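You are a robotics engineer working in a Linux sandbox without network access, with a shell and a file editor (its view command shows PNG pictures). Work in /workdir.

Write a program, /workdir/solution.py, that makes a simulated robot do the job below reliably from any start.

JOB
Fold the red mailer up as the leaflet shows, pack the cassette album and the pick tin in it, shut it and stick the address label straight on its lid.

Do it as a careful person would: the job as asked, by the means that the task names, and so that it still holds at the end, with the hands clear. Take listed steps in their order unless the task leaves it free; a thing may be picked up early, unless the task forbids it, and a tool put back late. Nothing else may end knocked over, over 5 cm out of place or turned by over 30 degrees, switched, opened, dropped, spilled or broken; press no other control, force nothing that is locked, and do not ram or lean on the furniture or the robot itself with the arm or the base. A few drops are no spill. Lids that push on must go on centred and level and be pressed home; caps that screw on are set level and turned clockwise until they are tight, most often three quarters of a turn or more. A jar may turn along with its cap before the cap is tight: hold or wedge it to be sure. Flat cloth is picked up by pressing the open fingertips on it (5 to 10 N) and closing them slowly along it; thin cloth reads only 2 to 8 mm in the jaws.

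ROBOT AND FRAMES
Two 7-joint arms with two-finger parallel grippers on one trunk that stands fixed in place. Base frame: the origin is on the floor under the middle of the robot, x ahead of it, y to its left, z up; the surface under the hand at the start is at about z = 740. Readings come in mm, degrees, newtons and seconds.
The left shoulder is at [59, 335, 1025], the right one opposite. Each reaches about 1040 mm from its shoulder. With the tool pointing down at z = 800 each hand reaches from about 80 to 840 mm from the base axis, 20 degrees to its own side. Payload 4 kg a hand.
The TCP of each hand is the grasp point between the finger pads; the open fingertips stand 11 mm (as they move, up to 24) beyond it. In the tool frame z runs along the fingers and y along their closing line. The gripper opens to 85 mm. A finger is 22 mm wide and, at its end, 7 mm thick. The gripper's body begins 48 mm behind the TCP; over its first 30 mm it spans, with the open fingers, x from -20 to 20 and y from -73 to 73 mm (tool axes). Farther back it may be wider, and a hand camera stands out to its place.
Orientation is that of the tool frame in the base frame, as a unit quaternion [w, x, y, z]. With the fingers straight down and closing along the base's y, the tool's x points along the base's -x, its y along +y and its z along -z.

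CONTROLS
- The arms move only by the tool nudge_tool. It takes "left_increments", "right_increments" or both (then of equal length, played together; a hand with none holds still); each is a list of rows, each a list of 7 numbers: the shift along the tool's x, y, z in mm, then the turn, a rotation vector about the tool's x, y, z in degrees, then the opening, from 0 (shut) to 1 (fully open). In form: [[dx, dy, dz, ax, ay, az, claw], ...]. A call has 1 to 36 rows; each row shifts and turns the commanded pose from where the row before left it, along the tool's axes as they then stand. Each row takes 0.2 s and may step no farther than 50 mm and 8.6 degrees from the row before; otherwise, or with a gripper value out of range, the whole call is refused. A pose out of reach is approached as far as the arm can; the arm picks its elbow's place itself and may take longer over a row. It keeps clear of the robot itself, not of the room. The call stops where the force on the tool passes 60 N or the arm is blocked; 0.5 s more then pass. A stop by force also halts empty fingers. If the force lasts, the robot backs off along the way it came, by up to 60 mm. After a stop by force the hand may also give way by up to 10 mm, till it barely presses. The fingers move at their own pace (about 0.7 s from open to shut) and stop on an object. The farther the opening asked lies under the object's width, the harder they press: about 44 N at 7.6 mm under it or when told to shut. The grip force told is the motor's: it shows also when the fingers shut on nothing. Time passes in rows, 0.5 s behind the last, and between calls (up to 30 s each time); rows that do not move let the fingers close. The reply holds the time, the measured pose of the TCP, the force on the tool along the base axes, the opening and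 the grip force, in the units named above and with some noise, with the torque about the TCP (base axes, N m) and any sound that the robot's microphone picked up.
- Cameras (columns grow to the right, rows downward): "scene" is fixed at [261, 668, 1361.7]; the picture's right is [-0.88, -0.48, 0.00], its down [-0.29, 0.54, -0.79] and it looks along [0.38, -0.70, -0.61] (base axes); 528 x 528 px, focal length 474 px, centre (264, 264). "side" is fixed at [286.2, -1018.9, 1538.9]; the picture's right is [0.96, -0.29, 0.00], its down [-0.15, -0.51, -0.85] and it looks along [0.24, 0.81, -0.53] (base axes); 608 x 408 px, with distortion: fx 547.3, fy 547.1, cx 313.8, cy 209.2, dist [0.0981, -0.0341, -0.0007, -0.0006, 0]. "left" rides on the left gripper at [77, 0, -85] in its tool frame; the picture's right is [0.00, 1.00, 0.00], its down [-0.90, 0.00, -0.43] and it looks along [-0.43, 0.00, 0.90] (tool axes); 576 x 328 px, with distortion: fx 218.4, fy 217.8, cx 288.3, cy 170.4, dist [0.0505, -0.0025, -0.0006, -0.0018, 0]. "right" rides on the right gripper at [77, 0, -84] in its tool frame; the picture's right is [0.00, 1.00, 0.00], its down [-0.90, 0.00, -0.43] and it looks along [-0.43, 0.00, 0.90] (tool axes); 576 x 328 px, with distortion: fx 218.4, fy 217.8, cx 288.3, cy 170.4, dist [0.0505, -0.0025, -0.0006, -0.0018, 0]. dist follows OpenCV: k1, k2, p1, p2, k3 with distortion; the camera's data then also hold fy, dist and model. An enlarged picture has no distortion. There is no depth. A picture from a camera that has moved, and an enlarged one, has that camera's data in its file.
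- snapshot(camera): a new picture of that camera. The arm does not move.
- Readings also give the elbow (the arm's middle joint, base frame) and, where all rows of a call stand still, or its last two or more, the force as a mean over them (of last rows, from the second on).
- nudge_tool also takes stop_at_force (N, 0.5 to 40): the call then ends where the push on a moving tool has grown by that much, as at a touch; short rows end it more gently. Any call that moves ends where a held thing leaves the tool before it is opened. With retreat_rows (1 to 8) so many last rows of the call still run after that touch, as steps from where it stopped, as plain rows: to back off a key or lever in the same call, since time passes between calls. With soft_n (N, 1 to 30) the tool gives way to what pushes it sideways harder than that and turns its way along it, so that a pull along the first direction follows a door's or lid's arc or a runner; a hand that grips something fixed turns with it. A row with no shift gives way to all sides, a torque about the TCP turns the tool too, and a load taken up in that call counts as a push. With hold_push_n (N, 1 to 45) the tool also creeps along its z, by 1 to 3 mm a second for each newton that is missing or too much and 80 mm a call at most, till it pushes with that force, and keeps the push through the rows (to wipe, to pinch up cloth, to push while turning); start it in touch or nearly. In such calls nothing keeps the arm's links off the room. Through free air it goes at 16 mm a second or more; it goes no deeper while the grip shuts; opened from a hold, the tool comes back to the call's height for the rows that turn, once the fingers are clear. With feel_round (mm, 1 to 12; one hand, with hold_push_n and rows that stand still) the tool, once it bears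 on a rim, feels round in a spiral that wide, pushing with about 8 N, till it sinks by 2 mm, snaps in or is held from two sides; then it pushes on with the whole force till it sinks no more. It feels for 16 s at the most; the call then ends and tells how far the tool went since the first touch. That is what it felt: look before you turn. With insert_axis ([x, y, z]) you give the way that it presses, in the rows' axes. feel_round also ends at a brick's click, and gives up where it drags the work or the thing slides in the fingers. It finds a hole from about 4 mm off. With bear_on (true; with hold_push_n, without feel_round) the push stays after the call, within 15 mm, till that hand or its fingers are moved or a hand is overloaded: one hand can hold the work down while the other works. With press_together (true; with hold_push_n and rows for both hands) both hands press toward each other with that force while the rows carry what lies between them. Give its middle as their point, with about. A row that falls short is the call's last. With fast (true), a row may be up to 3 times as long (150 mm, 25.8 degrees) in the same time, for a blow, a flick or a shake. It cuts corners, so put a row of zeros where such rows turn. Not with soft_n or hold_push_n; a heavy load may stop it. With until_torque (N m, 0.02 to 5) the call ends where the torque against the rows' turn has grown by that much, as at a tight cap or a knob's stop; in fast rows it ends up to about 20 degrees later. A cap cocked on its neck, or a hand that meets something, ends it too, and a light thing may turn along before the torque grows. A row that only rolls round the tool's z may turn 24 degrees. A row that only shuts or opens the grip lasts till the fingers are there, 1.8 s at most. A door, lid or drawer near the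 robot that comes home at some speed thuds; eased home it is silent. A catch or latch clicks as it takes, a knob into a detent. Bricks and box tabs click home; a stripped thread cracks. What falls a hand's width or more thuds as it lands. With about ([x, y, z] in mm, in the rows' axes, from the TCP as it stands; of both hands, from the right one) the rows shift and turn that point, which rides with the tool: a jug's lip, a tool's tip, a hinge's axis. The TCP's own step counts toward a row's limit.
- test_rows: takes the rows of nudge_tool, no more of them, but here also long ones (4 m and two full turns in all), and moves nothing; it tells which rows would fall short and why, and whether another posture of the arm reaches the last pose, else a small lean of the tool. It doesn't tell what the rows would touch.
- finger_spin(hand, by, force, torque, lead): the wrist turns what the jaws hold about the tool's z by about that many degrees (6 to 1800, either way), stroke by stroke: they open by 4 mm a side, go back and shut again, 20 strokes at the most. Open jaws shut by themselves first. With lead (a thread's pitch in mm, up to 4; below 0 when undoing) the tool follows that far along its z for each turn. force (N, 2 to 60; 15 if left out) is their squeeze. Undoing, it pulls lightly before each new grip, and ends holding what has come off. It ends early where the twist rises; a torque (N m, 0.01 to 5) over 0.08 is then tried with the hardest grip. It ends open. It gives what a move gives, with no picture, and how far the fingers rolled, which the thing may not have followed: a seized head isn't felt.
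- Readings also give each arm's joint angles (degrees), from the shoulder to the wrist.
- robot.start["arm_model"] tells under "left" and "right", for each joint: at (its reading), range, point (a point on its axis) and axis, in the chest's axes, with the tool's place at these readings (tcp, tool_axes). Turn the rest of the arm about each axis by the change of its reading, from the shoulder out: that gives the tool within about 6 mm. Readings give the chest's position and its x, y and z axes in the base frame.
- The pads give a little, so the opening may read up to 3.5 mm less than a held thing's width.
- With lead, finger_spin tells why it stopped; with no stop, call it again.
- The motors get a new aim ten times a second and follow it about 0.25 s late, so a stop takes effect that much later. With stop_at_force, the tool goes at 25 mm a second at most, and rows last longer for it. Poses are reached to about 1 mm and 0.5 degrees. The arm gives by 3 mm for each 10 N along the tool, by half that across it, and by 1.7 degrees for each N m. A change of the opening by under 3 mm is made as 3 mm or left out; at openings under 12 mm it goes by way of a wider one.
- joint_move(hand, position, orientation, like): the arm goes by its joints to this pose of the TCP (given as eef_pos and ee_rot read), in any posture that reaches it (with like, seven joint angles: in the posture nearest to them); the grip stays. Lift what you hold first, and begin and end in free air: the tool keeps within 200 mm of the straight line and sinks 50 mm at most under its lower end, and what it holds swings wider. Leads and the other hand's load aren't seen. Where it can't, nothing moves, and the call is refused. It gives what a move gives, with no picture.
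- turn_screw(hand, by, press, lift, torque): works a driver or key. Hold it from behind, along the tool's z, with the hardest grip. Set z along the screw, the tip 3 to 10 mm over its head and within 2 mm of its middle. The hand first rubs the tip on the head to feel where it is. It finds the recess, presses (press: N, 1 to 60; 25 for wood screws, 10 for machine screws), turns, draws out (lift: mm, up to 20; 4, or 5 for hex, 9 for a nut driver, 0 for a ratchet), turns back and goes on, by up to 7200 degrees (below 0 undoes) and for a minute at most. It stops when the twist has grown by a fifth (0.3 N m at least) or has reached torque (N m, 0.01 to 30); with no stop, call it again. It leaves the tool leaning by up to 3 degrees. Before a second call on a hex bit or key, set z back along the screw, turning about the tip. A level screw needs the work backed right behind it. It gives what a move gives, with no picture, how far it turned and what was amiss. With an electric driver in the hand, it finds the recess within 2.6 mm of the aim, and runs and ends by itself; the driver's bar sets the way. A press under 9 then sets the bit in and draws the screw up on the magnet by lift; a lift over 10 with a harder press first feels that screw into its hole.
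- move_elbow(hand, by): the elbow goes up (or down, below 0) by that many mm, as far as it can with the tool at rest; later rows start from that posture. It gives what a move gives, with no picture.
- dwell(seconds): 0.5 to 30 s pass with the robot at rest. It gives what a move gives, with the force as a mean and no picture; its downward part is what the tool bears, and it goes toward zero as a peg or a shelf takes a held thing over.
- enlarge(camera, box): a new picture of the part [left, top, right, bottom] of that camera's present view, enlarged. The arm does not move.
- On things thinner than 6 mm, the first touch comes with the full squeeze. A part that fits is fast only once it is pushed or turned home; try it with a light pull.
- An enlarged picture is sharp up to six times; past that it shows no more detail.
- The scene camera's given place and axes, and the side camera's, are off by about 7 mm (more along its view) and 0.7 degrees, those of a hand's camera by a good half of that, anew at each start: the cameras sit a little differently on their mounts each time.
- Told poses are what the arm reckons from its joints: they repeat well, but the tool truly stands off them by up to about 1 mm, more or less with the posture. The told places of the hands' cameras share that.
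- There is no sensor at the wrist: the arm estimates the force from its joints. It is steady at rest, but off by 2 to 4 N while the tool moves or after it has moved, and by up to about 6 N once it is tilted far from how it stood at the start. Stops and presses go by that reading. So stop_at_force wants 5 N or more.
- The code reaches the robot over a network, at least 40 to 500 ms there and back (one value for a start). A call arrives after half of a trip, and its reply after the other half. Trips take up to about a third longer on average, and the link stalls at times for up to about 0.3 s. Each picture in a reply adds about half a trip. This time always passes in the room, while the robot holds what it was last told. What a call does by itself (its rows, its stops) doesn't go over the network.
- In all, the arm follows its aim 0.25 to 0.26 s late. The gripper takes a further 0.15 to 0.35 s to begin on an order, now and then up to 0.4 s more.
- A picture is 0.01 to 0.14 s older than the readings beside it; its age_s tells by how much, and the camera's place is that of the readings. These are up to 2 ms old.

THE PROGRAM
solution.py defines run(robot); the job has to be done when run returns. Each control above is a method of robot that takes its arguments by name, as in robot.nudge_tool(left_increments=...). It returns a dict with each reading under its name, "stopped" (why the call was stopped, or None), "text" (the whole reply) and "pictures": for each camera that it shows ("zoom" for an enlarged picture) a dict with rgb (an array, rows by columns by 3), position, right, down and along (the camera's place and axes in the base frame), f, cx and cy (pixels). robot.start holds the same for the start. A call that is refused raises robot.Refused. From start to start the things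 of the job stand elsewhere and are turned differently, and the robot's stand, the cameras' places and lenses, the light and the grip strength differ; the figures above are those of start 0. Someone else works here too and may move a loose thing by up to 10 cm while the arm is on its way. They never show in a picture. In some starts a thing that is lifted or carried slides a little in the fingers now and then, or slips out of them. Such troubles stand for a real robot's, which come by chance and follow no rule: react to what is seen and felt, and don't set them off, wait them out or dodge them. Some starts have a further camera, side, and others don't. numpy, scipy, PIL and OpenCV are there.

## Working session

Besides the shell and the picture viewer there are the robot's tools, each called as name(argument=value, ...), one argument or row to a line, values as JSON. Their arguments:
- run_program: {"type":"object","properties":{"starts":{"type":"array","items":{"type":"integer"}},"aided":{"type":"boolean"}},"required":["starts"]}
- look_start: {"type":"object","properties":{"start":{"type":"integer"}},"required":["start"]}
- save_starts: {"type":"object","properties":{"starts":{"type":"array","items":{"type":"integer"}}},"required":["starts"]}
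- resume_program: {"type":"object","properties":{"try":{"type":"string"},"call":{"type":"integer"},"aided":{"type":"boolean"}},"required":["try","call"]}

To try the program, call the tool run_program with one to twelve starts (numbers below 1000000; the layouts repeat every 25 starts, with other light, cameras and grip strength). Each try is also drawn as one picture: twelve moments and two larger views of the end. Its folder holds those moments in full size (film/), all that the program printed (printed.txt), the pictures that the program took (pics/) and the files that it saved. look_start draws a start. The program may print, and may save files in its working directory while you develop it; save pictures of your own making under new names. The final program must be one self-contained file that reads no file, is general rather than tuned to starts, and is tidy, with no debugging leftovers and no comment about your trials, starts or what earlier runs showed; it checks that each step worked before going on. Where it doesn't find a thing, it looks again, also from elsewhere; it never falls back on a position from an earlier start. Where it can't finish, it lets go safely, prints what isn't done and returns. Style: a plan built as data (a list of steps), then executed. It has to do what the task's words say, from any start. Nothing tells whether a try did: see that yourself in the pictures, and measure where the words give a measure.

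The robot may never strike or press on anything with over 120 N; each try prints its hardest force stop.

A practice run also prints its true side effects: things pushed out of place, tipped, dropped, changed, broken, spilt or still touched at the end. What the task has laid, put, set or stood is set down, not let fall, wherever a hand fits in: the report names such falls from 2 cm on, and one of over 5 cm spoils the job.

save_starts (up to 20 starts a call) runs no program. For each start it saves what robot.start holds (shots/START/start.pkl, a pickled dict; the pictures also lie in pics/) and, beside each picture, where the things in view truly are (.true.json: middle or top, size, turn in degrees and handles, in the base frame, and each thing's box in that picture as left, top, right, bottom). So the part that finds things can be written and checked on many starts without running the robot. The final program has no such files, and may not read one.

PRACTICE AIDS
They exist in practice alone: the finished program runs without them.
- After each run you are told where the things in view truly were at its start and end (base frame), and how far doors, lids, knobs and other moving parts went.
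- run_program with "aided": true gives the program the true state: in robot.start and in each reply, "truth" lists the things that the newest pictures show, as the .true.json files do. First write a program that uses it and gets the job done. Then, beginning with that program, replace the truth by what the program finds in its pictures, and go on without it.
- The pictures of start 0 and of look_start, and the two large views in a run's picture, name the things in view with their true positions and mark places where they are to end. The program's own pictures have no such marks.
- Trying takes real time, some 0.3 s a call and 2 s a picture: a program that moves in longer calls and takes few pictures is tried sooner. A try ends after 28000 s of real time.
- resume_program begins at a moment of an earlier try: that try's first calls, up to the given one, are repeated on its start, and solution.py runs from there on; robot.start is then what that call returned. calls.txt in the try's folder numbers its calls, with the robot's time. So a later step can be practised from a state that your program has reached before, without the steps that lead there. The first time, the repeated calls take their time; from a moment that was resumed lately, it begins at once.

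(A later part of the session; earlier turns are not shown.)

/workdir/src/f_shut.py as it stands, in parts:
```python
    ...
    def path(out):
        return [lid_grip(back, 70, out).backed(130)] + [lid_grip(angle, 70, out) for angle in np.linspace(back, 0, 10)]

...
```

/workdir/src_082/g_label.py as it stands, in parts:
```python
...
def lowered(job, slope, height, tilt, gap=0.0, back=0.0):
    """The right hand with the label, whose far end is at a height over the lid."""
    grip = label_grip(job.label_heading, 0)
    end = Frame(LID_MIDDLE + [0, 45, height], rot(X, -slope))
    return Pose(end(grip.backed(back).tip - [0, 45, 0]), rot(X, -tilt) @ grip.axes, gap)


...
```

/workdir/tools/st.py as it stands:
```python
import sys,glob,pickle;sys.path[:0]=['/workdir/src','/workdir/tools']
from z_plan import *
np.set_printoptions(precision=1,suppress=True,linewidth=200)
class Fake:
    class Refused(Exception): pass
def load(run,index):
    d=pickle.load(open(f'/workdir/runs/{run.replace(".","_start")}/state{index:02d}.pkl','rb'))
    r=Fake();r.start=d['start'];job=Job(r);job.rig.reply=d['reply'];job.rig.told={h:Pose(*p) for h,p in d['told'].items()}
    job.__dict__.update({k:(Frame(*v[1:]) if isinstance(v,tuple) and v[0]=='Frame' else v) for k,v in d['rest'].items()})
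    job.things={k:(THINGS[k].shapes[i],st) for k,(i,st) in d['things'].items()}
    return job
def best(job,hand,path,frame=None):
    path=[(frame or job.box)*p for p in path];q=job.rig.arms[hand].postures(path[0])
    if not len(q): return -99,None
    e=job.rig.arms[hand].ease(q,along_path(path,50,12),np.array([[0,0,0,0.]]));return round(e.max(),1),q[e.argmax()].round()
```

```bash
cd /workdir; cat src/b_see.py; cat tools/fv.py | head -40
```

```text
from a_base import *


# ---------------------------------------------------------------------------------------------
# Shapes of the things
# ---------------------------------------------------------------------------------------------

def mirrored(half):
    return half + [(u, -v) for u, v in half[::-1]]


def mailer_panels():
    """Name: parent, a point on the crease, its axis and the outline, all in the flat blank."""
    panels = {
        'floor': (None, None, None, mirrored([(-54, 88), (54, 88)])),
        'front': ('floor', (-54, 0), Y, mirrored([(-54, 85), (-104, 85), (-104, 10.5), (-96.5, 7.5)])),
        'back': ('floor', (54, 0), -Y, mirrored([(54, 85), (105, 85)])),
        'lid': ('back', (105, 0), -Y, mirrored([(105, 76), (209, 76)])),
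        'flap': ('lid', (209, 0), -Y, mirrored([(209, 72), (235, 71.5), (247, 65), (253, 52)])),
    }
    sides = (
        ('front ear', 'front', 85, [(-56, 85), (-56, 129.5), (-60.5, 133.5), (-86, 133.5), (-100, 109), (-102, 85)]),
        ('back ear', 'back', 85, [(57, 85), (57, 129.5), (61.5, 133.5), (86.5, 133.5), (100.5, 109), (102.5, 85)]),
        ('wing', 'lid', 77, [(106, 76), (113, 89), (122, 99), (133, 107.5), (152, 118), (187.5, 118), (202.5, 76)]),
        ('outer', 'floor', 88.5, [(-55, 88), (-55, 139), (55, 139), (55, 88)]),
        ('ridge', '{} outer', 139.5, [(-50.5, 139), (-50.5, 146), (50.5, 146), (50.5, 139)]),
        ('inner', '{} ridge', 146, [(-50.5, 146), (-47.5, 193.5), (47.5, 193.5), (50.5, 146)]),
    )
    for side, s in SIDE.items():
        for name, parent, crease, outline in sides:
            panels[f'{side} {name}'] = (parent.format(side), (0, s * crease), s * X, [(u, s * v) for u, v in outline])
    return panels


PANELS = mailer_panels()


def fold(angles):
    """Where each panel of the flat blank has gone, with the creases at these angles."""
    frames = {}
    for name, (parent, point, axis, _) in PANELS.items():
        frames[name] = frames[parent] * hinge(vec(*point, 1.5), axis, angles.get(name, 0)) if parent else Frame()
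    return frames


def rectangle(length, width, corner=0.0):
    arc = np.radians([0, 30, 60, 90] if corner else [0])
    quarter = [(length / 2 - corner + corner * np.cos(a), width / 2 - corner + corner * np.sin(a)) for a in arc]
    return mirrored(quarter + [(-u, v) for u, v in quarter[::-1]])


def dotted(outline, spacing=4.0):
    corners = np.array(outline, float)
    points = []
    for a, b in zip(corners, np.roll(corners, -1, 0)):
        n = max(1, int(round(np.linalg.norm(b - a) / spacing)))
        points += [a + (b - a) * k / n for k in range(n)]
    return np.column_stack([points, np.zeros(len(points))])


PLACE = ('x', 'y', 'yaw')


def place(state):
    return on_table(*(state[key] for key in PLACE))


class Shape:
    """Flat faces of one colour.  A state (a dict of numbers) says where they are."""

    def __init__(self, colour, outlines, frames, thickness=0.0):
        self.colour, self.frames, self.thickness = colour, frames, thickness
        self.loops = [dotted(outline) for outline in outlines]
        self.starts = np.cumsum([0] + [len(loop) for loop in self.loops])
        self.next = np.concatenate([np.roll(np.arange(a, b), -1) for a, b in zip(self.starts, self.starts[1:])])

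    def faces(self, state):
        """Points round the faces, and the faces' normals there."""
        frames = self.frames(state)
        return (np.vstack([f(loop) for f, loop in zip(frames, self.loops)]),
                np.repeat([f.axes[:, 2] for f in frames], np.diff(self.starts), 0))

    def pixels(self, faces, view, fix=None):
        points, normals = faces
        facing = np.sign(np.sum((view.frame.origin - points) * normals, 1, keepdims=True))
        return view.project(points + normals * facing * self.thickness / 2, fix)

    def draw(self, pixels, size, scale=1.0):
        mask = np.zeros(size, np.uint8)
        for loop in np.split(pixels, self.starts[1:-1]):
            loop = loop[np.isfinite(loop[:, 0])]
            if len(loop) > 2:
                cv2.fillPoly(mask, [np.round(((loop + 0.5) * scale - 0.5) * 8).astype(np.int32)], 1, shift=3)
        return mask


def slab(colour, outline, frame, thickness=0.0):
    return Shape(colour, [outline], lambda state: [place(state) * Frame(state.get('z', 0) * Z) * frame], thickness)


MAILER = Shape('red', [panel[3] for panel in PANELS.values()],
               lambda state: [place(state) * f * Frame(1.5 * Z) for f in fold(state).values()], 3.0)
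CASSETTE_STANDING = slab('yellow', rectangle(69, 109), Frame(34.5 * Z, rot(Y, -90)), 17.0)
CASSETTE_LYING = slab('yellow', rectangle(69, 109), Frame(17 * Z))
CASSETTE_PACKED = slab('not red', rectangle(69, 109), Frame(17 * Z))
TIN = slab('teal', rectangle(53, 83, 9), Frame(20 * Z))
LABEL_ON_FEEDER = slab('white', rectangle(60, 90), Frame(75.5 * Z))
LABEL = Shape('white', [rectangle(60, 90)], lambda state: [place(state) * Frame(state['z'] * Z, rot(X, -state['slope']))])


# ---------------------------------------------------------------------------------------------
# Pictures
# ---------------------------------------------------------------------------------------------

class Camera:
    """What is learnt of a camera: how it really sits (shift and turn) and the table's colour in it."""

    def __init__(self, on_hand):
        self.fix = np.zeros(6)
        self.doubt = np.repeat([4.0, 0.5] if on_hand else [8.0, 0.8], 3)
        self.table = None


class View:
    """One picture, free of distortion, and which of its pixels the robot may hide."""

    COARSE = 0.5

    def __init__(self, camera, picture, balls):
        self.camera = camera
        self.focal = vec(picture['f'], picture.get('fy', picture['f']))
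        self.centre = vec(picture['cx'], picture['cy']) - 0.5
        axes = np.column_stack([picture[key] for key in ('right', 'down', 'along')])
        self.frame = Frame(picture['position'], Rotation.from_matrix(axes).as_matrix())
        rgb = np.ascontiguousarray(picture['rgb'][..., :3], np.float32)
        self.size = rgb.shape[:2]
        inside = np.ones(self.size, np.float32)
        if 'dist' in picture:
            matrix = np.array([[self.focal[0], 0, self.centre[0]], [0, self.focal[1], self.centre[1]], [0, 0, 1]])
            rgb, inside = (cv2.undistort(image, matrix, np.array(picture['dist'], float)) for image in (rgb, inside))
        self.rgb = cv2.GaussianBlur(rgb, (0, 0), 0.6) + 3
        self.inside = cv2.erode(inside, np.ones((5, 5)), borderValue=0) > 0.99
        self.hidden = self.covered(balls)
        if camera.table is None:
            camera.table = self.table_colour()
        self.rgb /= camera.table
        self.redness, self.blueness = (np.log(self.rgb[..., k] / self.rgb[..., 1]) for k in (0, 2))
        self.table = (np.hypot(self.redness, self.blueness) < 0.09) & (self.rgb[..., 1] > 0.4)
        self.trusted = self.inside & (self.table | ~self.hidden)
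        self.paints = {}

    def project(self, points, fix=None):
        fix = self.camera.fix if fix is None else fix
        seen = (self.frame.local(points) - fix[:3]) @ turned(fix[3:])
        depth = np.where(seen[..., 2:] > 12, seen[..., 2:], np.nan)
        return seen[..., :2] / depth * self.focal + self.centre

    def sample(self, image, pixels):
        pixels = np.nan_to_num(pixels, nan=-9).astype(np.float32)
        flat = pixels.reshape(len(pixels), -1, 2)
        values = cv2.remap(image.astype(np.float32), flat[..., 0], flat[..., 1], cv2.INTER_LINEAR)
        return values.reshape(pixels.shape[:-1] + image.shape[2:])

    def covered(self, balls):
        rows, columns = np.mgrid[1.5:self.size[0]:4, 1.5:self.size[1]:4]
        rays = np.dstack([(np.dstack([columns, rows]) - self.centre) / self.focal, np.ones_like(rows)])
        centres = self.frame.local(balls[:, :3])
        distance = np.linalg.norm(centres, axis=1)
        radius = balls[:, 3] + 0.015 * distance
        along = rays / np.linalg.norm(rays, axis=2, keepdims=True) @ centres.T
        hit = (along > 0) & (distance ** 2 - along ** 2 < radius ** 2) & (distance > 1.3 * radius)
        return cv2.resize(hit.any(2).astype(np.float32), self.size[::-1]) > 0.1

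    def table_colour(self):
        grid = np.dstack([*np.mgrid[560:880:10, -450:450:10], np.full((32, 90), TABLE)])
        pixels = self.project(grid)
        colours = self.sample(self.rgb, pixels)[self.sample(self.inside & ~self.hidden, pixels) > 0.9]
        plain = colours[colours.max(1) < 1.6 * colours.min(1)]
        if len(plain) < 100:
            raise Failed('the table is not in view')
        return np.median(plain[plain[:, 1] >= np.median(plain[:, 1])], 0)

    def paint(self, colour):
        """The pixels of a colour, a picture that fades evenly at its border, and a coarse map of votes."""
        if colour not in self.paints:
            red, green, blue = self.rgb.transpose(2, 0, 1)
            if colour == 'red':
                mask, level = (self.redness > 0.42) & (self.blueness > -0.25) & (red - green > 0.06), red - green
            elif colour == 'not red':
                mask, level = ~self.paint('red')[0] & (green > 0.3), green
            elif colour == 'teal':
                mask, level = (self.redness < -0.4) & (self.blueness < 0.3) & (green - red > 0.1), green - red
            elif colour == 'yellow':
                mask, level = (self.blueness < -0.33) & (np.abs(self.redness - 0.1) < 0.2) & (green - blue > 0.1), green - blue
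            else:
                mask, level = (self.blueness > 0.06) & (np.abs(self.redness) < 0.15) & (blue > 0.95), blue
            if colour not in ('red', 'not red'):
                mask = hulls(mask)
            votes = np.where(mask & self.inside, 1.0, -1.0 * self.trusted).astype(np.float32)
            self.paints[colour] = mask, level, cv2.resize(votes, None, fx=self.COARSE, fy=self.COARSE,
                                                          interpolation=cv2.INTER_AREA)
        return self.paints[colour]


def hulls(mask):
    """Fills out the blobs of a mask over the print on them."""
    mask = cv2.morphologyEx(mask.astype(np.uint8), cv2.MORPH_OPEN, np.ones((2, 2), np.uint8))
    mask = cv2.morphologyEx(mask, cv2.MORPH_CLOSE, np.ones((5, 5), np.uint8))
    for contour in cv2.findContours(mask, cv2.RETR_EXTERNAL, cv2.CHAIN_APPROX_SIMPLE)[0]:
        cv2.fillConvexPoly(mask, cv2.convexHull(contour), 1)
    return mask > 0


# ---------------------------------------------------------------------------------------------
# Fitting shapes to pictures
# ---------------------------------------------------------------------------------------------

def agreement(shape, state, views):
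    """Coarse pixels of the shape's colour inside its outline, less those of other colours."""
    faces, total = shape.faces(state), 0.0
    for view in views:
        votes = view.paint(shape.colour)[2]
        total += float(np.sum(votes * shape.draw(shape.pixels(faces, view), votes.shape, view.COARSE)))
    return total


def climb(shape, state, views, doubts, sizes=(1.0, 0.5, 0.25)):
    """Changes one number after the other, within about its doubt, while the agreement grows."""
    start, state = state, dict(state)

    def merit(trial):
        return agreement(shape, trial, views) - 6 * sum(((trial[k] - start[k]) / d) ** 2 for k, d in doubts.items())

    best = merit(state)
    for size in sizes:
        for _ in range(4):
            before = best
            for key, doubt in doubts.items():
                for step in (size * doubt, -size * doubt):
                    trial = {**state, key: state[key] + step}
                    score = merit(trial)
                    if score > best:
                        best, state = score, trial
                        break
            if best == before:
                break
    return state


def border(shape, faces, view, reach):
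    """Compares a shape's outline with a picture.

    Returns the outline's points that should be seen, their outward directions, and how many
    pixels farther out the colour really ends (nan where it does not within reach).
    """
    pixels = shape.pixels(faces, view)
    drawn = shape.draw(pixels, view.size)
    along = pixels[shape.next] - pixels
    with np.errstate(invalid='ignore', divide='ignore'):
        normal = along[:, ::-1] * [1, -1] / np.linalg.norm(along, axis=1, keepdims=True)
    middle = pixels + along / 2
    beside = view.sample(drawn, middle[:, None] + normal[:, None] * vec(-3.5, -2, 2, 3.5)[:, None])
    balance = beside[:, :2].mean(1) - beside[:, 2:].mean(1)
    normal *= np.sign(balance)[:, None]
    index = np.flatnonzero((np.abs(balance) > 0.9) & (view.sample(view.trusted, middle + 3 * normal) > 0.9))
    if not len(index):
        return index, np.zeros((0, 2)), np.zeros(0)
    offsets = np.arange(-reach - 3, reach + 4)
    line = middle[index, None] + normal[index, None] * offsets[:, None]
    mask, level, _ = view.paint(shape.colour)
    painted, trusted = view.sample(mask, line) > 0.5, view.sample(view.trusted, line) > 0.5
    ends = painted[:, 1:-5] & painted[:, 2:-4] & ~painted[:, 3:-3] & ~painted[:, 4:-2] & trusted[:, 5:-1]
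    nearest = np.argmin(np.where(ends, np.abs(offsets[2:-4] + 0.5), 1e9), 1)
    rows = np.arange(len(index))
    profile = view.sample(level, line)[rows[:, None], nearest[:, None] + np.arange(6)]
    high, low = profile[:, :3].max(1, keepdims=True), profile[:, 3:].min(1, keepdims=True)
    share = np.clip((profile - low) / np.maximum(high - low, 1e-3), 0, 1)
    falling = np.maximum.accumulate(share[:, ::-1], 1)[:, ::-1]
    miss = offsets[nearest] - 0.5 + falling.sum(1)
    return index, normal[index], np.where(ends[rows, nearest], miss, np.nan)


class Fit(namedtuple('Fit', 'state spread match count')):
    """A state, how unsure its numbers are, the share of the outline that fits, and its length."""

    @property
    def good(self):
        return self.match > 0.65 and self.count > 30

    @property
    def merit(self):
        return self.match ** 3 * self.count


def refine(shape, state, views, doubts, expected=None, calibrate=False, reaches=(10, 8, 6, 4, 3, 3)):
    """Lays a shape's outline on the border of its colour; may also find how the cameras really sit."""
    state, expected, keys = dict(state), expected or state, list(doubts)
    cameras = list({id(view.camera): view.camera for view in views}.values()) if calibrate else []
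    prior = np.concatenate([[doubts[k] for k in keys]] + [camera.doubt for camera in cameras]) ** -2.0
    for reach in reaches:
        faces = shape.faces(state)
        nudged = [shape.faces({**state, key: state[key] + 0.1}) for key in keys]
        away = np.concatenate([[state[k] - expected[k] for k in keys]] + [camera.fix for camera in cameras])
        normal, pull, misses = np.diag(prior), -prior * away, []
        for view in views:
            index, outward, miss = border(shape, faces, view, reach)
            misses.append(miss)
            moved = [shape.pixels(f, view) for f in nudged]
            base = shape.pixels(faces, view)
            for camera in cameras:
                moved += [shape.pixels(faces, view, camera.fix + 0.1 * e) if camera is view.camera else base
                          for e in np.eye(6)]
            change = (np.array(moved) - base) / 0.1
            slope = np.nan_to_num(np.sum((change[:, index] + change[:, shape.next[index]]) / 2 * outward, 2).T)
            miss = np.nan_to_num(miss, nan=1e3)
            weight = 0.25 * np.maximum(0, 1 - (miss / (reach + 0.5)) ** 2) ** 2 / (1 + (miss / (reach / 3)) ** 2)
            normal = normal + slope.T @ (slope * weight[:, None])
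            pull = pull + slope.T @ (weight * miss)
        step = np.linalg.solve(normal, pull)
        for key, change in zip(keys, step):
            state[key] += change
        for camera, change in zip(cameras, step[len(keys):].reshape(-1, 6)):
            camera.fix = camera.fix + change
    misses = np.nan_to_num(np.concatenate(misses), nan=9)
    spread = dict(zip(keys, np.sqrt(np.diag(np.linalg.inv(normal)))))
    return Fit(state, spread, float(np.mean(np.abs(misses) < 2)) if len(misses) else 0.0, len(misses))


def track(shape, expected, views, doubts):
    """Finds a shape near where it is expected."""
    return refine(shape, climb(shape, expected, views, doubts), views, doubts, expected)


def search(shape, known, views, turns, doubts):
    """Finds a shape anywhere on the table."""
    xs, ys = np.mgrid[400:1000:5, -650:650:5].astype(float)
    points = shape.faces({**known, 'x': 0, 'y': 0, 'yaw': 0})[0]
    middle, size = points.mean(0), np.ptp(points, axis=0)
    grid = np.dstack([xs, ys, np.full_like(xs, middle[2])])
    votes = 0
    for view in views:
        pixels = view.project(grid)
        mask = view.paint(shape.colour)[0]
        votes = votes + view.sample(np.where(mask, 1.0, -1.0 * view.trusted), pixels)
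    blur = max(1.5, size[:2].min() / 20)
    votes = np.subtract(*(cv2.GaussianBlur(np.maximum(votes, 0), (0, 0), k * blur) for k in (1, 3)))
    wide = {'x': size.max() / 10, 'y': size.max() / 10, 'yaw': 10}
    fits = []
    for _ in range(6):
        peak = np.unravel_index(np.argmax(votes), votes.shape)
        if fits and votes[peak] < 0.02:
            break
        guesses = [{**known, **dict(zip('xy', grid[peak] - rot(Z, yaw) @ middle)), 'yaw': yaw} for yaw in turns]
        for guess in sorted(guesses, key=lambda guess: -agreement(shape, guess, views))[:2]:
            fits.append(refine(shape, climb(shape, guess, views, wide), views, {**wide, **doubts}))
        votes[np.hypot(xs - xs[peak], ys - ys[peak]) < size.max() * 0.6] = 0
    return max(fits, key=lambda fit: fit.merit)


def table_edge(views):
    """The x of the table's near edge, as a line over y: its slope and its x at y = 0."""
    xs, ys = np.mgrid[400:640:1, -400:400:8].astype(float)
    found = []
    for view in views:
        pixels = view.project(np.dstack([xs, ys, np.full_like(xs, TABLE)]))
        table = view.sample(view.table, pixels) > 0.5
        free = view.sample(view.trusted & ~view.paint('red')[0], pixels) > 0.9
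        level = view.sample(view.rgb[..., 2], pixels)
        for j in range(xs.shape[1]):
            runs = np.convolve(table[:, j], np.ones(25), 'valid') == 25
            i = int(np.argmax(runs))
            if runs[i] and i > 12 and free[i - 12:i + 12, j].all() and level[i - 8, j] < 0.8 * level[i + 6, j]:
                profile = level[i - 8:i + 7, j]
                share = np.clip((profile - profile[:6].min()) / (profile[-1] - profile[:6].min()), 0, 1)
                found.append((ys[0, j], xs[i + 6, 0] + 0.5 - share.sum()))
    if len(found) < 20:
        raise Failed("the table's edge is not in view")
    y, x = np.array(found).T
    line = vec(0, np.median(x))
    for limit in (12, 5, 2.5):
        near = np.abs(x - np.polyval(line, y)) < limit
        line = np.polyfit(y[near], x[near], 1)
    return line
"""fv.py run fit... : overlays of logged fits"""
import sys,glob;sys.path[:0]=['/workdir/src','/workdir/tools']
from vt import *
import z_plan
def load(run): return pickle.load(open(sorted(glob.glob(f'/workdir/runs/{run.replace(".","_start")}*/shots.pkl'))[0],'rb'))
def view(shot,cams):
    c=Camera(shot['cam'] in SIDE);c.fix,c.table=cams[shot['cam']]
    return View(c,{**shot['pic'],'rgb':cv2.imdecode(shot['pic']['png'],1)},shot['balls'])
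def raw(shot): return cv2.imdecode(shot['pic']['png'],1)
if __name__=='__main__':
    shots,fits=load(sys.argv[1]);ims=[]
    for a in sys.argv[2:]:
        if a[0]=='s': ims.append(raw(shots[int(a[1:])]));continue
        f=fits[int(a.rstrip('r'))]
        for i in f['views']: ims.append(raw(shots[i]) if a[-1]=='r' else overlay(getattr(z_plan,f['shape']),f['state'],view(shots[i],f['cams'])))
    sheet(ims,2 if len(ims)<=4 else 3)
```

```bash
cd /workdir; python3 tools/fv.py 084.44 41 41r 45 45r; grep -h "LABEL_ON_FEEDER" runs/08[24]_start*/log.txt | grep -E "peel_label:17(34|3[0-9])" | awk '{print $6,$7,$8,$9,$10}' | head -40
```

```text
x=757.5 y=-211.7 yaw=-10.5 m=0.86 n=74
x=731.0 y=-302.5 yaw=-4.5 m=0.99 n=74
x=723.0 y=-216.9 yaw=-12.6 m=0.88 n=74
x=732.4 y=-235.1 yaw=-25.0 m=0.86 n=74
x=719.6 y=-250.2 yaw=-14.2 m=0.89 n=74
x=787.6 y=-326.0 yaw=0.5 m=1.00 n=74
x=787.7 y=-256.4 yaw=27.6 m=1.00 n=74
x=738.2 y=-319.9 yaw=36.4 m=0.99 n=74
x=573.1 y=-349.0 yaw=13.8 m=0.86 n=74
x=788.6 y=-235.0 yaw=-31.7 m=0.27 n=74
x=788.9 y=-234.9 yaw=-31.7 m=0.26 n=74
x=789.3 y=-235.0 yaw=-31.7 m=1.00 n=74
x=759.3 y=-320.8 yaw=23.4 m=0.97 n=74
x=730.5 y=-198.2 yaw=-16.2 m=0.86 n=74
```

View /workdir/view/sheet.png

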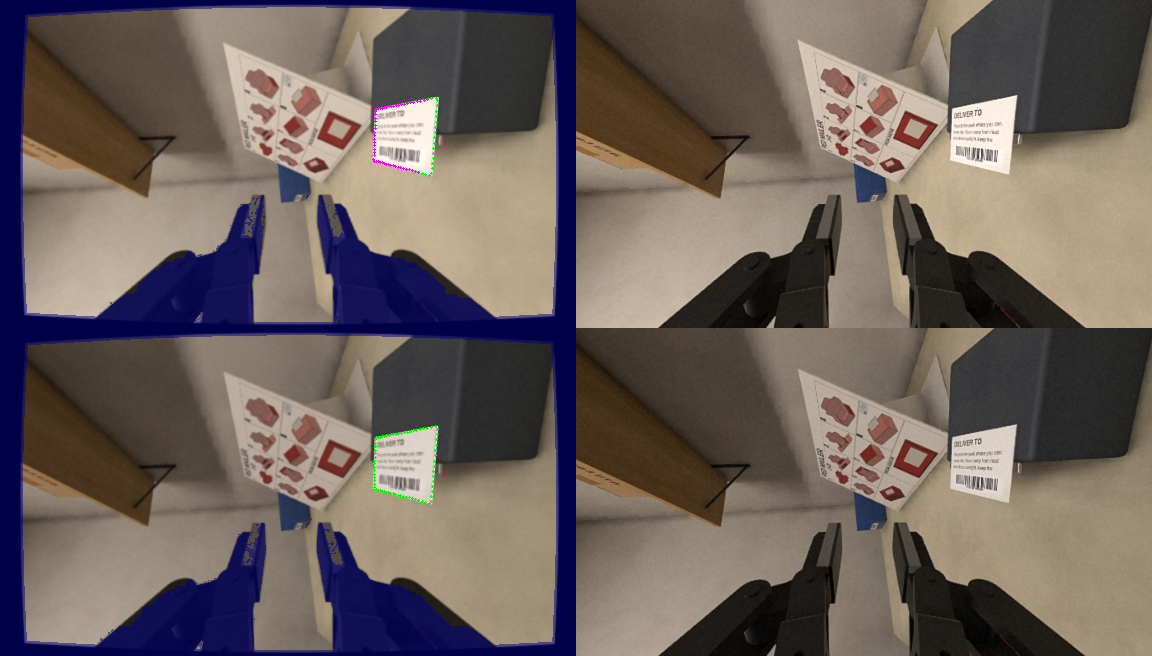

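```bash
cd /workdir; cat > /tmp/t2.py <<'E'
import sys,json,glob;sys.path.insert(0,'/workdir/tools')
from st import *
job=load('084.42',24)
arm=job.rig.arms['right']
print(arm.points.round(), arm.tool.origin.round())
for bx in (555,580,605):
  job.mailer.update(x=bx,y=-12,yaw=1)
  for h in (75,60,52,45,38,30,15):
    job.label_heading=h
    print(bx,h,[best(job,'right',[p,p])[0] for p in (lowered(job,15,70,15),lowered(job,15,25,15),lowered(job,8.5,0,24),lowered(job,10.5,0,24,12,45),lowered(job,10.5,40,24,12,110))], best(job,'right',[lowered(job,15,70,15),lowered(job,8.5,0,24),lowered(job,10.5,0,24,12,45)]))
E
python3 /tmp/t2.py | sed 's/np.float64//g'; for r in runs/08[24]_start*; do python3 - $r <<'E'
import sys,pickle,glob
sys.path[:0]=['/workdir/src']
from z_plan import *
r=sys.argv[1]
try:
    d=pickle.load(open(r+'/state24.pkl','rb'))
    s=d['things']['label'][1]
    print(r[5:],d['rest']['label_heading'],{k:round(float(v)) for k,v in s.items()},'box',round(d['rest']['mailer']['x']),round(d['rest']['mailer']['y']))
except Exception as e: print(r,e)
E
done
```

```text
[[  60. -330.  897.]
 [  58. -335. 1025.]
 [ 153. -376. 1208.]
 [ 247. -407. 1394.]
 [ 412. -281. 1372.]
 [ 497. -220. 1359.]
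 [ 497. -220. 1192.]] [ 497. -220. 1050.]
555 75 [(30.0), (30.0), (30.0), (29.8), (28.2)] ((29.8), array([-35.,  67., -48., 114.,  98., -33., -97.]))
555 60 [(16.4), (18.6), (18.1), (13.7), (7.8)] ((13.7), array([-46., 101., -81., 129., -16., -26.,  34.]))
555 52 [(10.2), (12.8), (12.6), (6.9), -99] ((6.9), array([-42., 104., -80., 135.,  -4., -44.,  27.]))
555 45 [(6.1), (9.0), (9.3), (2.5), -99] ((2.5), array([-36., 104., -76., 139.,   7., -61.,  18.]))
555 38 [(3.6), (6.9), (7.7), (0.2), -99] ((0.2), array([-28., 104., -72., 141.,  13., -78.,  14.]))
555 30 [(3.1), (6.8), (8.2), (0.7), -99] ((0.7), array([ -15.,   99.,  -65.,  142.,   17., -100.,    4.]))
555 15 [(7.8), (11.4), (13.8), (8.2), -99] ((7.6), array([ 55.,  66.,   6., 137., 143., 102.,  86.]))
580 75 [(30.0), (30.0), (30.0), (30.0), (30.0)] ((30.0), array([   5.,   55.,   13.,  111., -101.,   83.,   77.]))
580 60 [(21.0), (23.0), (22.5), (18.1), (12.1)] ((18.1), array([-45.,  97., -79., 124., -11., -22.,  28.]))
580 52 [(14.6), (16.9), (16.8), (11.1), (2.4)] ((11.1), array([-41.,  99., -78., 130.,   0., -39.,  19.]))
580 45 [(10.4), (12.9), (13.3), (6.5), -99] ((6.6), array([-37., 103., -78., 135.,   5., -55.,  19.]))
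580 38 [(7.6), (10.7), (11.4), (4.0), -99] ((4.0), array([-30., 104., -74., 137.,  11., -72.,  15.]))
580 30 [(6.8), (10.1), (11.5), (3.9), -99] ((3.9), array([-18.,  99., -67., 138.,  15., -92.,   5.]))
580 15 [(10.6), (14.0), (16.4), (10.2), -99] ((10.2), array([ 53.,  65.,   9., 135., 147.,  98.,  87.]))
605 75 [(30.0), (30.0), (30.0), (30.0), (30.0)] ((30.0), array([   5.,   56.,   13.,  106., -100.,   82.,   73.]))
605 60 [(25.5), (27.5), (27.0), (22.6), (16.6)] ((22.5), array([-42.,  88., -71., 119.,  21., -18., -10.]))
605 52 [(19.1), (21.2), (21.2), (15.4), (6.8)] ((15.4), array([-41.,  98., -78., 126.,  -1., -35.,  19.]))
605 45 [(14.7), (17.1), (17.4), (10.7), -99] ((10.7), array([-36.,  97., -74., 130.,   8., -51.,  10.]))
605 38 [(11.8), (14.6), (15.3), (7.8), -99] ((7.8), array([-30., 100., -73., 133.,  11., -67.,  10.]))
605 30 [(10.6), (13.8), (15.0), (7.3), -99] ((7.3), array([-21., 100., -70., 134.,  14., -85.,   6.]))
605 15 [(13.6), (16.9), (19.1), (12.6), (0.6)] ((12.7), array([ 49.,  64.,   8., 132., 151.,  96.,  91.]))
082_start0 75 {'z': 2, 'x': 581, 'y': -300, 'yaw': -26} box 551 -11
082_start1 60 {'z': 2, 'x': 582, 'y': -343, 'yaw': 22} box 560 -11
082_start11 60 {'z': 2, 'x': 676, 'y': -318, 'yaw': 20} box 562 -8
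082_start12 75 {'z': 1, 'x': 689, 'y': -298, 'yaw': -36} box 562 -7
082_start13 75 {'z': 1, 'x': 706, 'y': -270, 'yaw': 13} box 560 -8
082_start14 75 {'z': 1, 'x': 788, 'y': -246, 'yaw': -24} box 560 -3
082_start16 75 {'z': 1, 'x': 691, 'y': -290, 'yaw': -4} box 609 -20
082_start20 75 {'z': 3, 'x': 650, 'y': -322, 'yaw': -33} box 563 -10
082_start23 60 {'z': 2, 'x': 618, 'y': -346, 'yaw': 23} box 615 -20
082_start3 75 {'z': 1, 'x': 656, 'y': -331, 'yaw': 12} box 603 22
082_start5 75 {'z': 2, 'x': 743, 'y': -375, 'yaw': -19} box 604 -38
082_start6 75 {'z': 1, 'x': 770, 'y': -359, 'yaw': -22} box 614 -79
084_start27 75 {'z': 1, 'x': 755, 'y': -212, 'yaw': -11} box 560 -9
084_start29 75 {'z': 2, 'x': 727, 'y': -305, 'yaw': -5} box 565 -8
084_start32 75 {'z': 1, 'x': 720, 'y': -218, 'yaw': -13} box 558 -7
084_start33 75 {'z': 2, 'x': 732, 'y': -232, 'yaw': -25} box 561 -12
084_start34 75 {'z': 2, 'x': 719, 'y': -250, 'yaw': -15} box 560 -1
084_start35 60 {'z': 2, 'x': 786, 'y': -325, 'yaw': 0} box 558 -10
084_start40 45 {'z': 2, 'x': 786, 'y': -256, 'yaw': 27} box 606 -19
084_start42 30 {'z': 1, 'x': 738, 'y': -320, 'yaw': 36} box 555 -13
084_start43 75 {'z': 1, 'x': 571, 'y': -351, 'yaw': 14} box 562 -11
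084_start44 75 {'z': 1, 'x': 787, 'y': -234, 'yaw': -32} box 557 -10
084_start46 45 {'z': 2, 'x': 758, 'y': -322, 'yaw': 23} box 604 -21
084_start47 75 {'z': 1, 'x': 728, 'y': -198, 'yaw': -16} box 561 19
```

```bash
cd /workdir; cat src/d_fold.py
```

```text
from c_job import *


# ---------------------------------------------------------------------------------------------
# Folding.  Paths are given in the mailer's frame.  A crease springs back by about two fifths,
# so it is bent well past where it is to stay and held there for a while.
# ---------------------------------------------------------------------------------------------

OVERHANG = 11.0
ROCK = 24.0


def on_panel(name, u, v, angles):
    """A point of the blank's underside, and the way to push there to fold it on."""
    frame = fold(angles)[name]
    return frame((u, v, 0)), frame.axes[:, 2]


def pushing(axes, name, u, v, angles):
    return touching(axes, *on_panel(name, u, v, angles))


def on_floor(axes, u, v):
    return touching(axes, vec(u, v, 3), -Z)


def work_spot(job):
    """A place at the table's edge where the blank and the hands have room."""
    swept = [sweep(path).reshape(-1, 4) for path in (fork_path(-OVERHANG) + bending_path(40, 115), clamp_path(),
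                                                     *map(ears_path, SIDE),
                                                     *(sum(side_path(hand, -OVERHANG), []) for hand in SIDE))]
    blank = mailer_points({'x': 0, 'y': 0, 'yaw': 0}) - TABLE * Z
    balls = np.vstack(swept + [np.column_stack([blank, np.full(len(blank), 2)])])
    room = Room(job.obstacles())
    spots = [vec(job.edge_at(y) + OVERHANG, y, 0) for y in range(-130, 131, 10)]
    return max(spots, key=lambda spot: min(30, room.clearance(balls + [*spot[:2], TABLE, 0])) - abs(spot[1]) / 15)


def drag_route(job, goal):
    """Places (x, y, yaw) by which the flat blank gets to a goal without pushing anything."""
    start = vec(*(job.mailer[key] for key in PLACE))
    room = Room(job.obstacles())
    blank = mailer_points({'x': 0, 'y': 0, 'yaw': 0})[::2] - TABLE * Z

    def route(share):
        via = start + (goal - start) * share
        return [a + (b - a) * t for a, b in ((start, via), (via, goal)) for t in np.linspace(0.125, 1, 8)]

    def crowding(spots):
        return sum(max(0, 20 - room.tree.query(on_table(*spot)(blank))[0].min()) ** 2 for spot in spots)

    return min((route(vec(a, b, c)) for a in (0.5, 1, 0.2) for b in (0.5, 0, 1) for c in (0.5, 0, 1)), key=crowding)


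def is_at_edge(job, slack=1.0):
    return abs(job.edge_u() + OVERHANG) < 4 * slack and abs(job.mailer['yaw']) < 2 * slack


def drag_blank(job):
    """Slides the blank, under a finger on each side wall, till its front wall hangs over the table's edge."""
    goal = work_spot(job)
    job.measure(SIDE)
    for _ in range(5):
        if is_at_edge(job) and abs(job.mailer['y'] - goal[1]) < 8:
            return
        fingers = {hand: on_floor(lean(hand, 8), np.clip(job.edge_u(s * 113) + 30, 20, 42), s * 113) for hand, s in SIDE.items()}
        job.approach({hand: [pose.backed(110).opened(85), pose] for hand, pose in fingers.items()})
        job.move({hand: [pose.backed(60), pose.moved(0, 0, 12), pose.moved(0, 0, 12)] for hand, pose in fingers.items()}, mm=15)
        job.move({hand: [pose.moved(0, 0, -8)] for hand, pose in fingers.items()}, mm=4)
        lag = np.clip(goal - [job.mailer[key] for key in PLACE], (-2, -2, -0.7), (2, 2, 0.7))
        route = [on_table(*spot) for spot in drag_route(job, goal + lag)]
        job.move({hand: [frame * pose.moved(0, 0, -8) for frame in route] for hand, pose in fingers.items()}, Frame(), mm=5, deg=1.5)
        job.mailer.update(zip(PLACE, goal + lag))
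        job.move({hand: [pose.moved(0, 0, 12)] for hand, pose in fingers.items()}, mm=5)
        job.move({hand: [pose.backed(100)] for hand, pose in fingers.items()})
        job.measure(SIDE)
    if not is_at_edge(job, 1.5):
        raise Failed("the blank does not come to the table's edge")


def approach_at_edge(job, paths):
    job.approach(paths)
    if not is_at_edge(job, 2.5):
        raise Failed("the blank has been moved from the table's edge")


def start_over(job):
    let_go(job)
    drag_blank(job)


def raise_front_wall(job):
    """One hand pins the floor; the other hooks under the front wall and bends it far over."""
    axes = lean('right', 0, 25)
    pin = on_floor(lean('left', 35), 15, 20)

    def wall(angle):
        if angle < 65:
            return Pose(on_panel('front', -104, -18, {'front': angle})[0] + axes @ vec(11, 0, 18), axes)
        return pushing(axes, 'front', -89, -18, {'front': angle})

    under = [Pose(vec(-125, -18, z), axes) for z in (90, -22)]
    bend = [wall(angle) for angle in range(0, 161, 10)]
    approach_at_edge(job, {'left': [pin.backed(80), pin], 'right': under + bend})
    job.go('left', [pin.moved(0, 0, 12)])
    job.go('left', [pin.moved(0, 0, -14)], mm=4)
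    job.go('right', under[1:])
    job.go('right', bend, mm=8)
    job.rig.wait(25)
    job.go('right', [wall(angle) for angle in range(130, 49, -20)] + [Pose(vec(-110, -40, 90), axes)])
    job.go('left', [pin.moved(0, 2, 12)], mm=6)
    job.go('left', [pin.backed(100)])
    job.mailer.update({'front': 87, 'left front ear': -16, 'right front ear': -16, 'x': job.mailer['x'] + 4})
    job.measure(SIDE, {'front': 15, 'left front ear': 8, 'right front ear': 8})
    if job.mailer['front'] < 70:
        raise Failed('the front wall does not stay up')


def rocked(edge_u, angle):
    """The mailer tipped over the table's edge."""
    return hinge(vec(edge_u + 4, 0, 0), -Y, angle)


def fork(back, gap, out=0.0):
    """The left hand's fingers either side of the lid's left wing."""
    angles = {'back': back, 'lid': -8 * min(1, back / 45), 'left wing': np.interp(back, [0, 45, 140], [24, 15, -8])}
    return fold(angles)['left wing'] * Pose(vec(165, 92 + out, 1.5), aim(-Y, X), gap)


def fork_path(edge_u):
    """The fingers take the wing of the tipped blank, and keep it up while the floor comes down."""
    way_in = [fork(0, 56, 60).moved(0, 0, 40), fork(0, 56, 60), fork(0, 56)]
    return ([rocked(edge_u, ROCK) * pose for pose in way_in]
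            + [rocked(edge_u, ROCK * (1 - t)) * fork(40 * t, 6) for t in np.linspace(0, 1, 9)])


def bending_path(start, far):
    return [fork(back, 6) for back in np.linspace(start, far, 14)]


def clamp_path():
    """The left hand comes astride the back wall's left end, shuts on it and bears down.

    It holds the wall a little short of upright, so that the inner wall can pass the lid's wing.
    """
    pose = Pose(vec(54, 72, 13), lean('left', 62, 0, 90))
    path = ([pose.moved(*shift).opened(60) for shift in ((28, 95, 55), (10, 53, 20), (6, 0, 6))]
            + [pose.moved(gap / 7 - 3, 0, 3).opened(gap) for gap in (45, 35, 25, 15, 8, 0, 0, 0)] + [pose.moved(-4, 0, -8)])
    return [fold({'back': -6})['back'] * pose for pose in path]


def bend_back_wall(job, start, far, seconds):
    """The left hand, which has the wing, leads the lid over and back, and lets go."""
    rest = 0.46 * far
    job.go('left', bending_path(start, far) + [fork(far, 1)] * 4, mm=15, deg=5)
    job.rig.wait(seconds)
    job.go('left', bending_path(far, rest + 5) + [fork(rest + 5, gap) for gap in (15, 30, 45)] + [fork(rest + 5, 45, 80)], mm=15)
    job.mailer.update({'back': rest, 'left wing': 6})
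    job.measure(['left'], {'front': 4, 'back': 10, 'lid': 5, 'left wing': 6}, slack=9)


def lift_lid(job):
    """The right hand tips the lid off the table and then pins the floor; the left hand keeps the lid up.

    The left hand shuts low, so that it presses the blank on the table's edge and does not lift it off.
    """
    edge = job.edge_u()

    def pressing(rock, u, forward):
        axes = lean('right', 0, forward)
        return Pose(rocked(edge, rock)((u, 0, 3)) - 11 * axes[:, 0], axes)

    tipping = [pressing(rock, -45, rock + 3) for rock in np.linspace(0, ROCK, 6)]
    lowering = [pressing(ROCK * (1 - t), 4, 30) for t in np.linspace(0, 1, 9)]
    lead = fork_path(edge)
    approach_at_edge(job, {'left': lead + bending_path(40, 115), 'right': [tipping[0].moved(0, 0, 80)] + tipping + lowering})
    job.go('right', [tipping[0].moved(0, 0, 5)], mm=20)
    job.go('right', tipping, mm=2, deg=3)
    job.go('left', lead[1:3], mm=15)
    job.go('left', [lead[2].opened(gap).moved(0, 0, -12) for gap in (56, 45, 30, 15, 8, 2, 2, 2)])
    job.go('left', [lead[2].opened(2)], mm=4)
    if job.rig.gap('left') < 2.4:
        raise Failed("the lid's wing is not in the fingers")
    job.go('right', [tipping[-1].backed(15), lowering[0].moved(0, 0, 12), lowering[0].moved(0, 0, 1)], mm=10)
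    job.move({'left': lead[3:], 'right': lowering + [lowering[-1].moved(0, 0, -12)]}, mm=4, deg=4)
    bend_back_wall(job, 40, 105, 1)


def raise_back_wall(job):
    start = job.mailer['back'] + 4
    way_in = [fork(start, 45, 70), fork(start, 45)]
    job.reach('left', way_in + bending_path(start, 118))
    job.go('left', way_in[1:] + [fork(start, gap) for gap in (30, 15, 6)], mm=15)
    bend_back_wall(job, start, 118, 25)
    if job.mailer['back'] < 47:
        raise Failed('the back wall does not stay up')


def clamp_back_wall(job):
    """The left hand takes over from the right one, and holds the back wall upright too."""
    path = clamp_path()
    job.reach('left', path)
    job.go('left', path[1:3], mm=15)
    job.go('left', path[3:], mm=4)
    if not 2 < job.rig.gap('left') < 6:
        raise Failed('the back wall is not in the fingers')
    pin = job.rig.told['right']
    job.go('right', [pin.moved(0, 0, 16)], Frame(), mm=5)
    job.go('right', [pin.moved(-10, 0, 80), pin.moved(-50, -40, 130)], Frame())
    job.mailer.update({'back': 85, 'lid': 0})
    job.measure(['right'], {'front': 4, 'back': 3, 'lid': 4})


def ear(hand, end, wall, angle):
    axes, u = (lean(hand, 50, 10), 70) if end == 'back' else (lean(hand, 44), -70)
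    return pushing(axes, f'{hand} {end} ear', u, SIDE[hand] * 117, {end: wall, f'{hand} {end} ear': angle})


def way_to_ear(hand, end):
    tips = {'front': [(-110, 135, 80), (-110, 120, 30)], 'back': [(-25, 136, 52), (92, 136, 52)]}[end]
    return [Pose(vec(u, SIDE[hand] * v, z), lean(hand, 46)) for u, v, z in tips]


def ears_path(hand):
    return sum((way_to_ear(hand, end) + [ear(hand, end, 87, angle) for angle in (-30, 30, 90)] for end in ('front', 'back')), [])


def fold_ears(job, hand):
    """Bends both ears of one side far in, one after the other."""
    job.reach(hand, ears_path(hand))
    for end in ('front', 'back'):
        wall = np.clip(job.mailer[end] - 3 * (end == 'front'), 75, 90)
        job.go(hand, way_to_ear(hand, end))
        job.go(hand, [ear(hand, end, wall, angle) for angle in np.linspace(job.mailer[f'{hand} {end} ear'] - 25, 162, 17)], mm=10)
        job.rig.wait(10)
        job.go(hand, [ear(hand, end, wall, angle) for angle in range(130, 49, -20)])
        job.mailer[f'{hand} {end} ear'] = 92
    job.go(hand, [job.rig.told[hand].backed(90)], Frame())
    job.measure([hand], {'front': 4, f'{hand} front ear': 12, f'{hand} back ear': 12})


def square_front_wall(job):
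    """Pushes the front wall quite upright, so that its ear lies low."""
    axes = lean('right', 0, 25)
    path = [Pose(vec(-100, -40, 90), axes)] + [pushing(axes, 'front', -89, -30, {'front': a}) for a in (55, 70, 80, 90, 94)]
    job.reach('right', path)
    job.go('right', path[1:2])
    job.go('right', path[2:], mm=5)
    job.go('right', path[1::-1])
    job.mailer['front'] = 90


def rolling(hand, outer, rolled, out, gap=None, u=-10.0, turn=0.0, at=34.0):
    """The inner finger on the inner wall, which is rolled over so far; without a gap, the other backs the outer wall."""
    s = SIDE[hand]
    axes = rot(Z, s * turn) @ lean(hand, out)
    inward = -s * axes[:, 1]
    angles = {f'{hand} outer': outer, f'{hand} ridge': 0.52 * rolled, f'{hand} inner': 0.48 * rolled}
    if outer + rolled < 90 - out:
        finger = on_panel(f'{hand} inner', u, s * 196, angles)[0] + 20 * axes[:, 2] - 13 * inward
    else:
        point, normal = on_panel(f'{hand} inner', u, s * (146 + at), angles)
        outline = np.array([[0, 0, 0], [0, -s * 7, 0], [0, -s * 13, -6.5]]) @ axes.T
        finger = point - normal * max(outline @ normal)
    if gap is None:
        point, normal = on_panel(f'{hand} outer', u, s * 120, angles)
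        gap = (finger - point) @ normal / (inward @ normal)
    return Pose(finger - inward * gap / 2, axes, gap)


def astride(hand, gap, z, outer=90.0):
    """Fingers either side of a side wall, the outer one at its outer face."""
    return Pose(vec(-10, SIDE[hand] * (outer - max(gap, 9.5) / 2), z), lean(hand), gap)


def side_path(hand, edge_u):
    """The way under the side panel's tip, its lifting, and the rolling of the inner wall."""
    lift = []
    for angle in range(0, 66, 5):
        early = 1 - np.clip((angle - 15) / 40, 0, 1)
        lift.append(rolling(hand, angle, 0.92 * angle, 38, 40, -10 + (edge_u - 6) * early, 15 * early, 30))
    way_in = [lift[0].moved(-10, SIDE[hand] * 45, 110), lift[0].moved(-10, SIDE[hand] * 45, -5), lift[0].moved(0, 0, -5)]
    roll = [rolling(hand, *stage) for stage in ((72, 70, 38, 44), (80, 80, 38, 44), (87, 90, 38, 44), (88, 105, 32),
                                                (88, 120, 24), (88, 135, 16), (89, 150, 9))]
    return way_in, lift, roll


def fold_side(job, hand):
    """Lifts the outer wall, rolls the inner wall over the ears and presses its tabs home."""
    way_in, lift, roll = side_path(hand, job.edge_u(SIDE[hand] * 190))
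    down = [astride(hand, 30, 20), astride(hand, 33, 12), astride(hand, 33, 6)]
    job.reach(hand, way_in + lift + roll + down)
    job.go(hand, way_in[1:])
    job.go(hand, lift, mm=8)
    job.go(hand, roll, mm=5, deg=3)
    job.go(hand, down, mm=3, deg=3)
    job.rig.heard = ''
    job.go(hand, [astride(hand, gap, 6) for gap in (28, 24, 20, 16, 12, 7, 3, 0, 0, 0)])
    job.go(hand, [astride(hand, 14, 6), astride(hand, 20, 6), astride(hand, 24, 6, 93), astride(hand, 24, 70, 93)])
    for u in (-10, 5, -20):
        ridge = Pose(vec(u, SIDE[hand] * 82, 54), lean(hand))
        job.go(hand, [ridge.moved(0, 0, 16)] * 3)
        job.go(hand, [ridge.moved(0, 0, -14)], mm=3)
        job.go(hand, [ridge.moved(0, 0, 4)], mm=6)
        if job.rig.heard.count('click') >= 2:
            break
    job.go(hand, [ridge.moved(0, 0, 50)])
    job.mailer.update({f'{hand} {panel}': 90 for panel in ('front ear', 'back ear', 'outer', 'ridge', 'inner')})
    job.measure([hand], {'front': 3, 'back': 3, 'lid': 4, f'{hand} outer': 10})
    if 'click' not in job.rig.heard and job.mailer[f'{hand} outer'] < 84:
        raise Failed(f'the {hand} wall does not stay up')


def hold_wall(job, hand):
    """Pinches a finished side wall and bears down on it."""
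    above = Pose(vec(-10, SIDE[hand] * 85.2, 85), lean(hand), 30)
    wall = above.moved(0, 0, -60)
    job.reach(hand, [above, wall])
    job.go(hand, [wall], mm=15)
    job.go(hand, [wall.opened(gap) for gap in (20, 14, 8, 0, 0, 0)] + [wall.opened(0).moved(0, 0, -4)])
    if not 6 < job.rig.gap(hand) < 13:
        raise Failed(f'the {hand} wall is not in the fingers')


def change_hands(job):
    """The right hand takes over the holding from the left one."""
    hold_wall(job, 'right')
    clamp = job.rig.told['left'].moved(0, 0, 5)
    job.go('left', [clamp.opened(gap) for gap in (0, 10, 20, 30, 30)], Frame())
    loose = Pose(vec(54, 72, 21), lean('left', 62, 0, 90), 30)
    job.go('left', [loose, loose.backed(80), loose.backed(100).moved(0, 0, 40)], mm=15)
    job.measure(['left'], {'front': 4, 'back': 8, 'lid': 4})


def lean_lid_back(job):
    """Bends the lid back, out of the way of the left wall and of a hand over the box."""
    def pushed(angle):
        frame = fold({'back': 85, 'lid': angle})['lid']
        return touching(lean('left', 25, 25), frame((175, 35, 3)), -frame.axes[:, 2])

    start = max(20, job.mailer['lid'] + 20)
    path = [pushed(start).moved(-20, 50, 30)] + [pushed(angle) for angle in np.linspace(start, -73, 10)]
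    job.reach('left', path)
    job.go('left', path[1:], mm=10)
    job.rig.wait(4)
    job.go('left', [pushed(-40), pushed(-20), pushed(0), pushed(0).moved(-40, 60, 60)])
    job.mailer.update({'back': 84, 'lid': -38})
    job.measure(['left'], {'back': 4, 'lid': 10})
    if job.mailer['lid'] > -27:
        raise Failed('the lid does not stay back')
```

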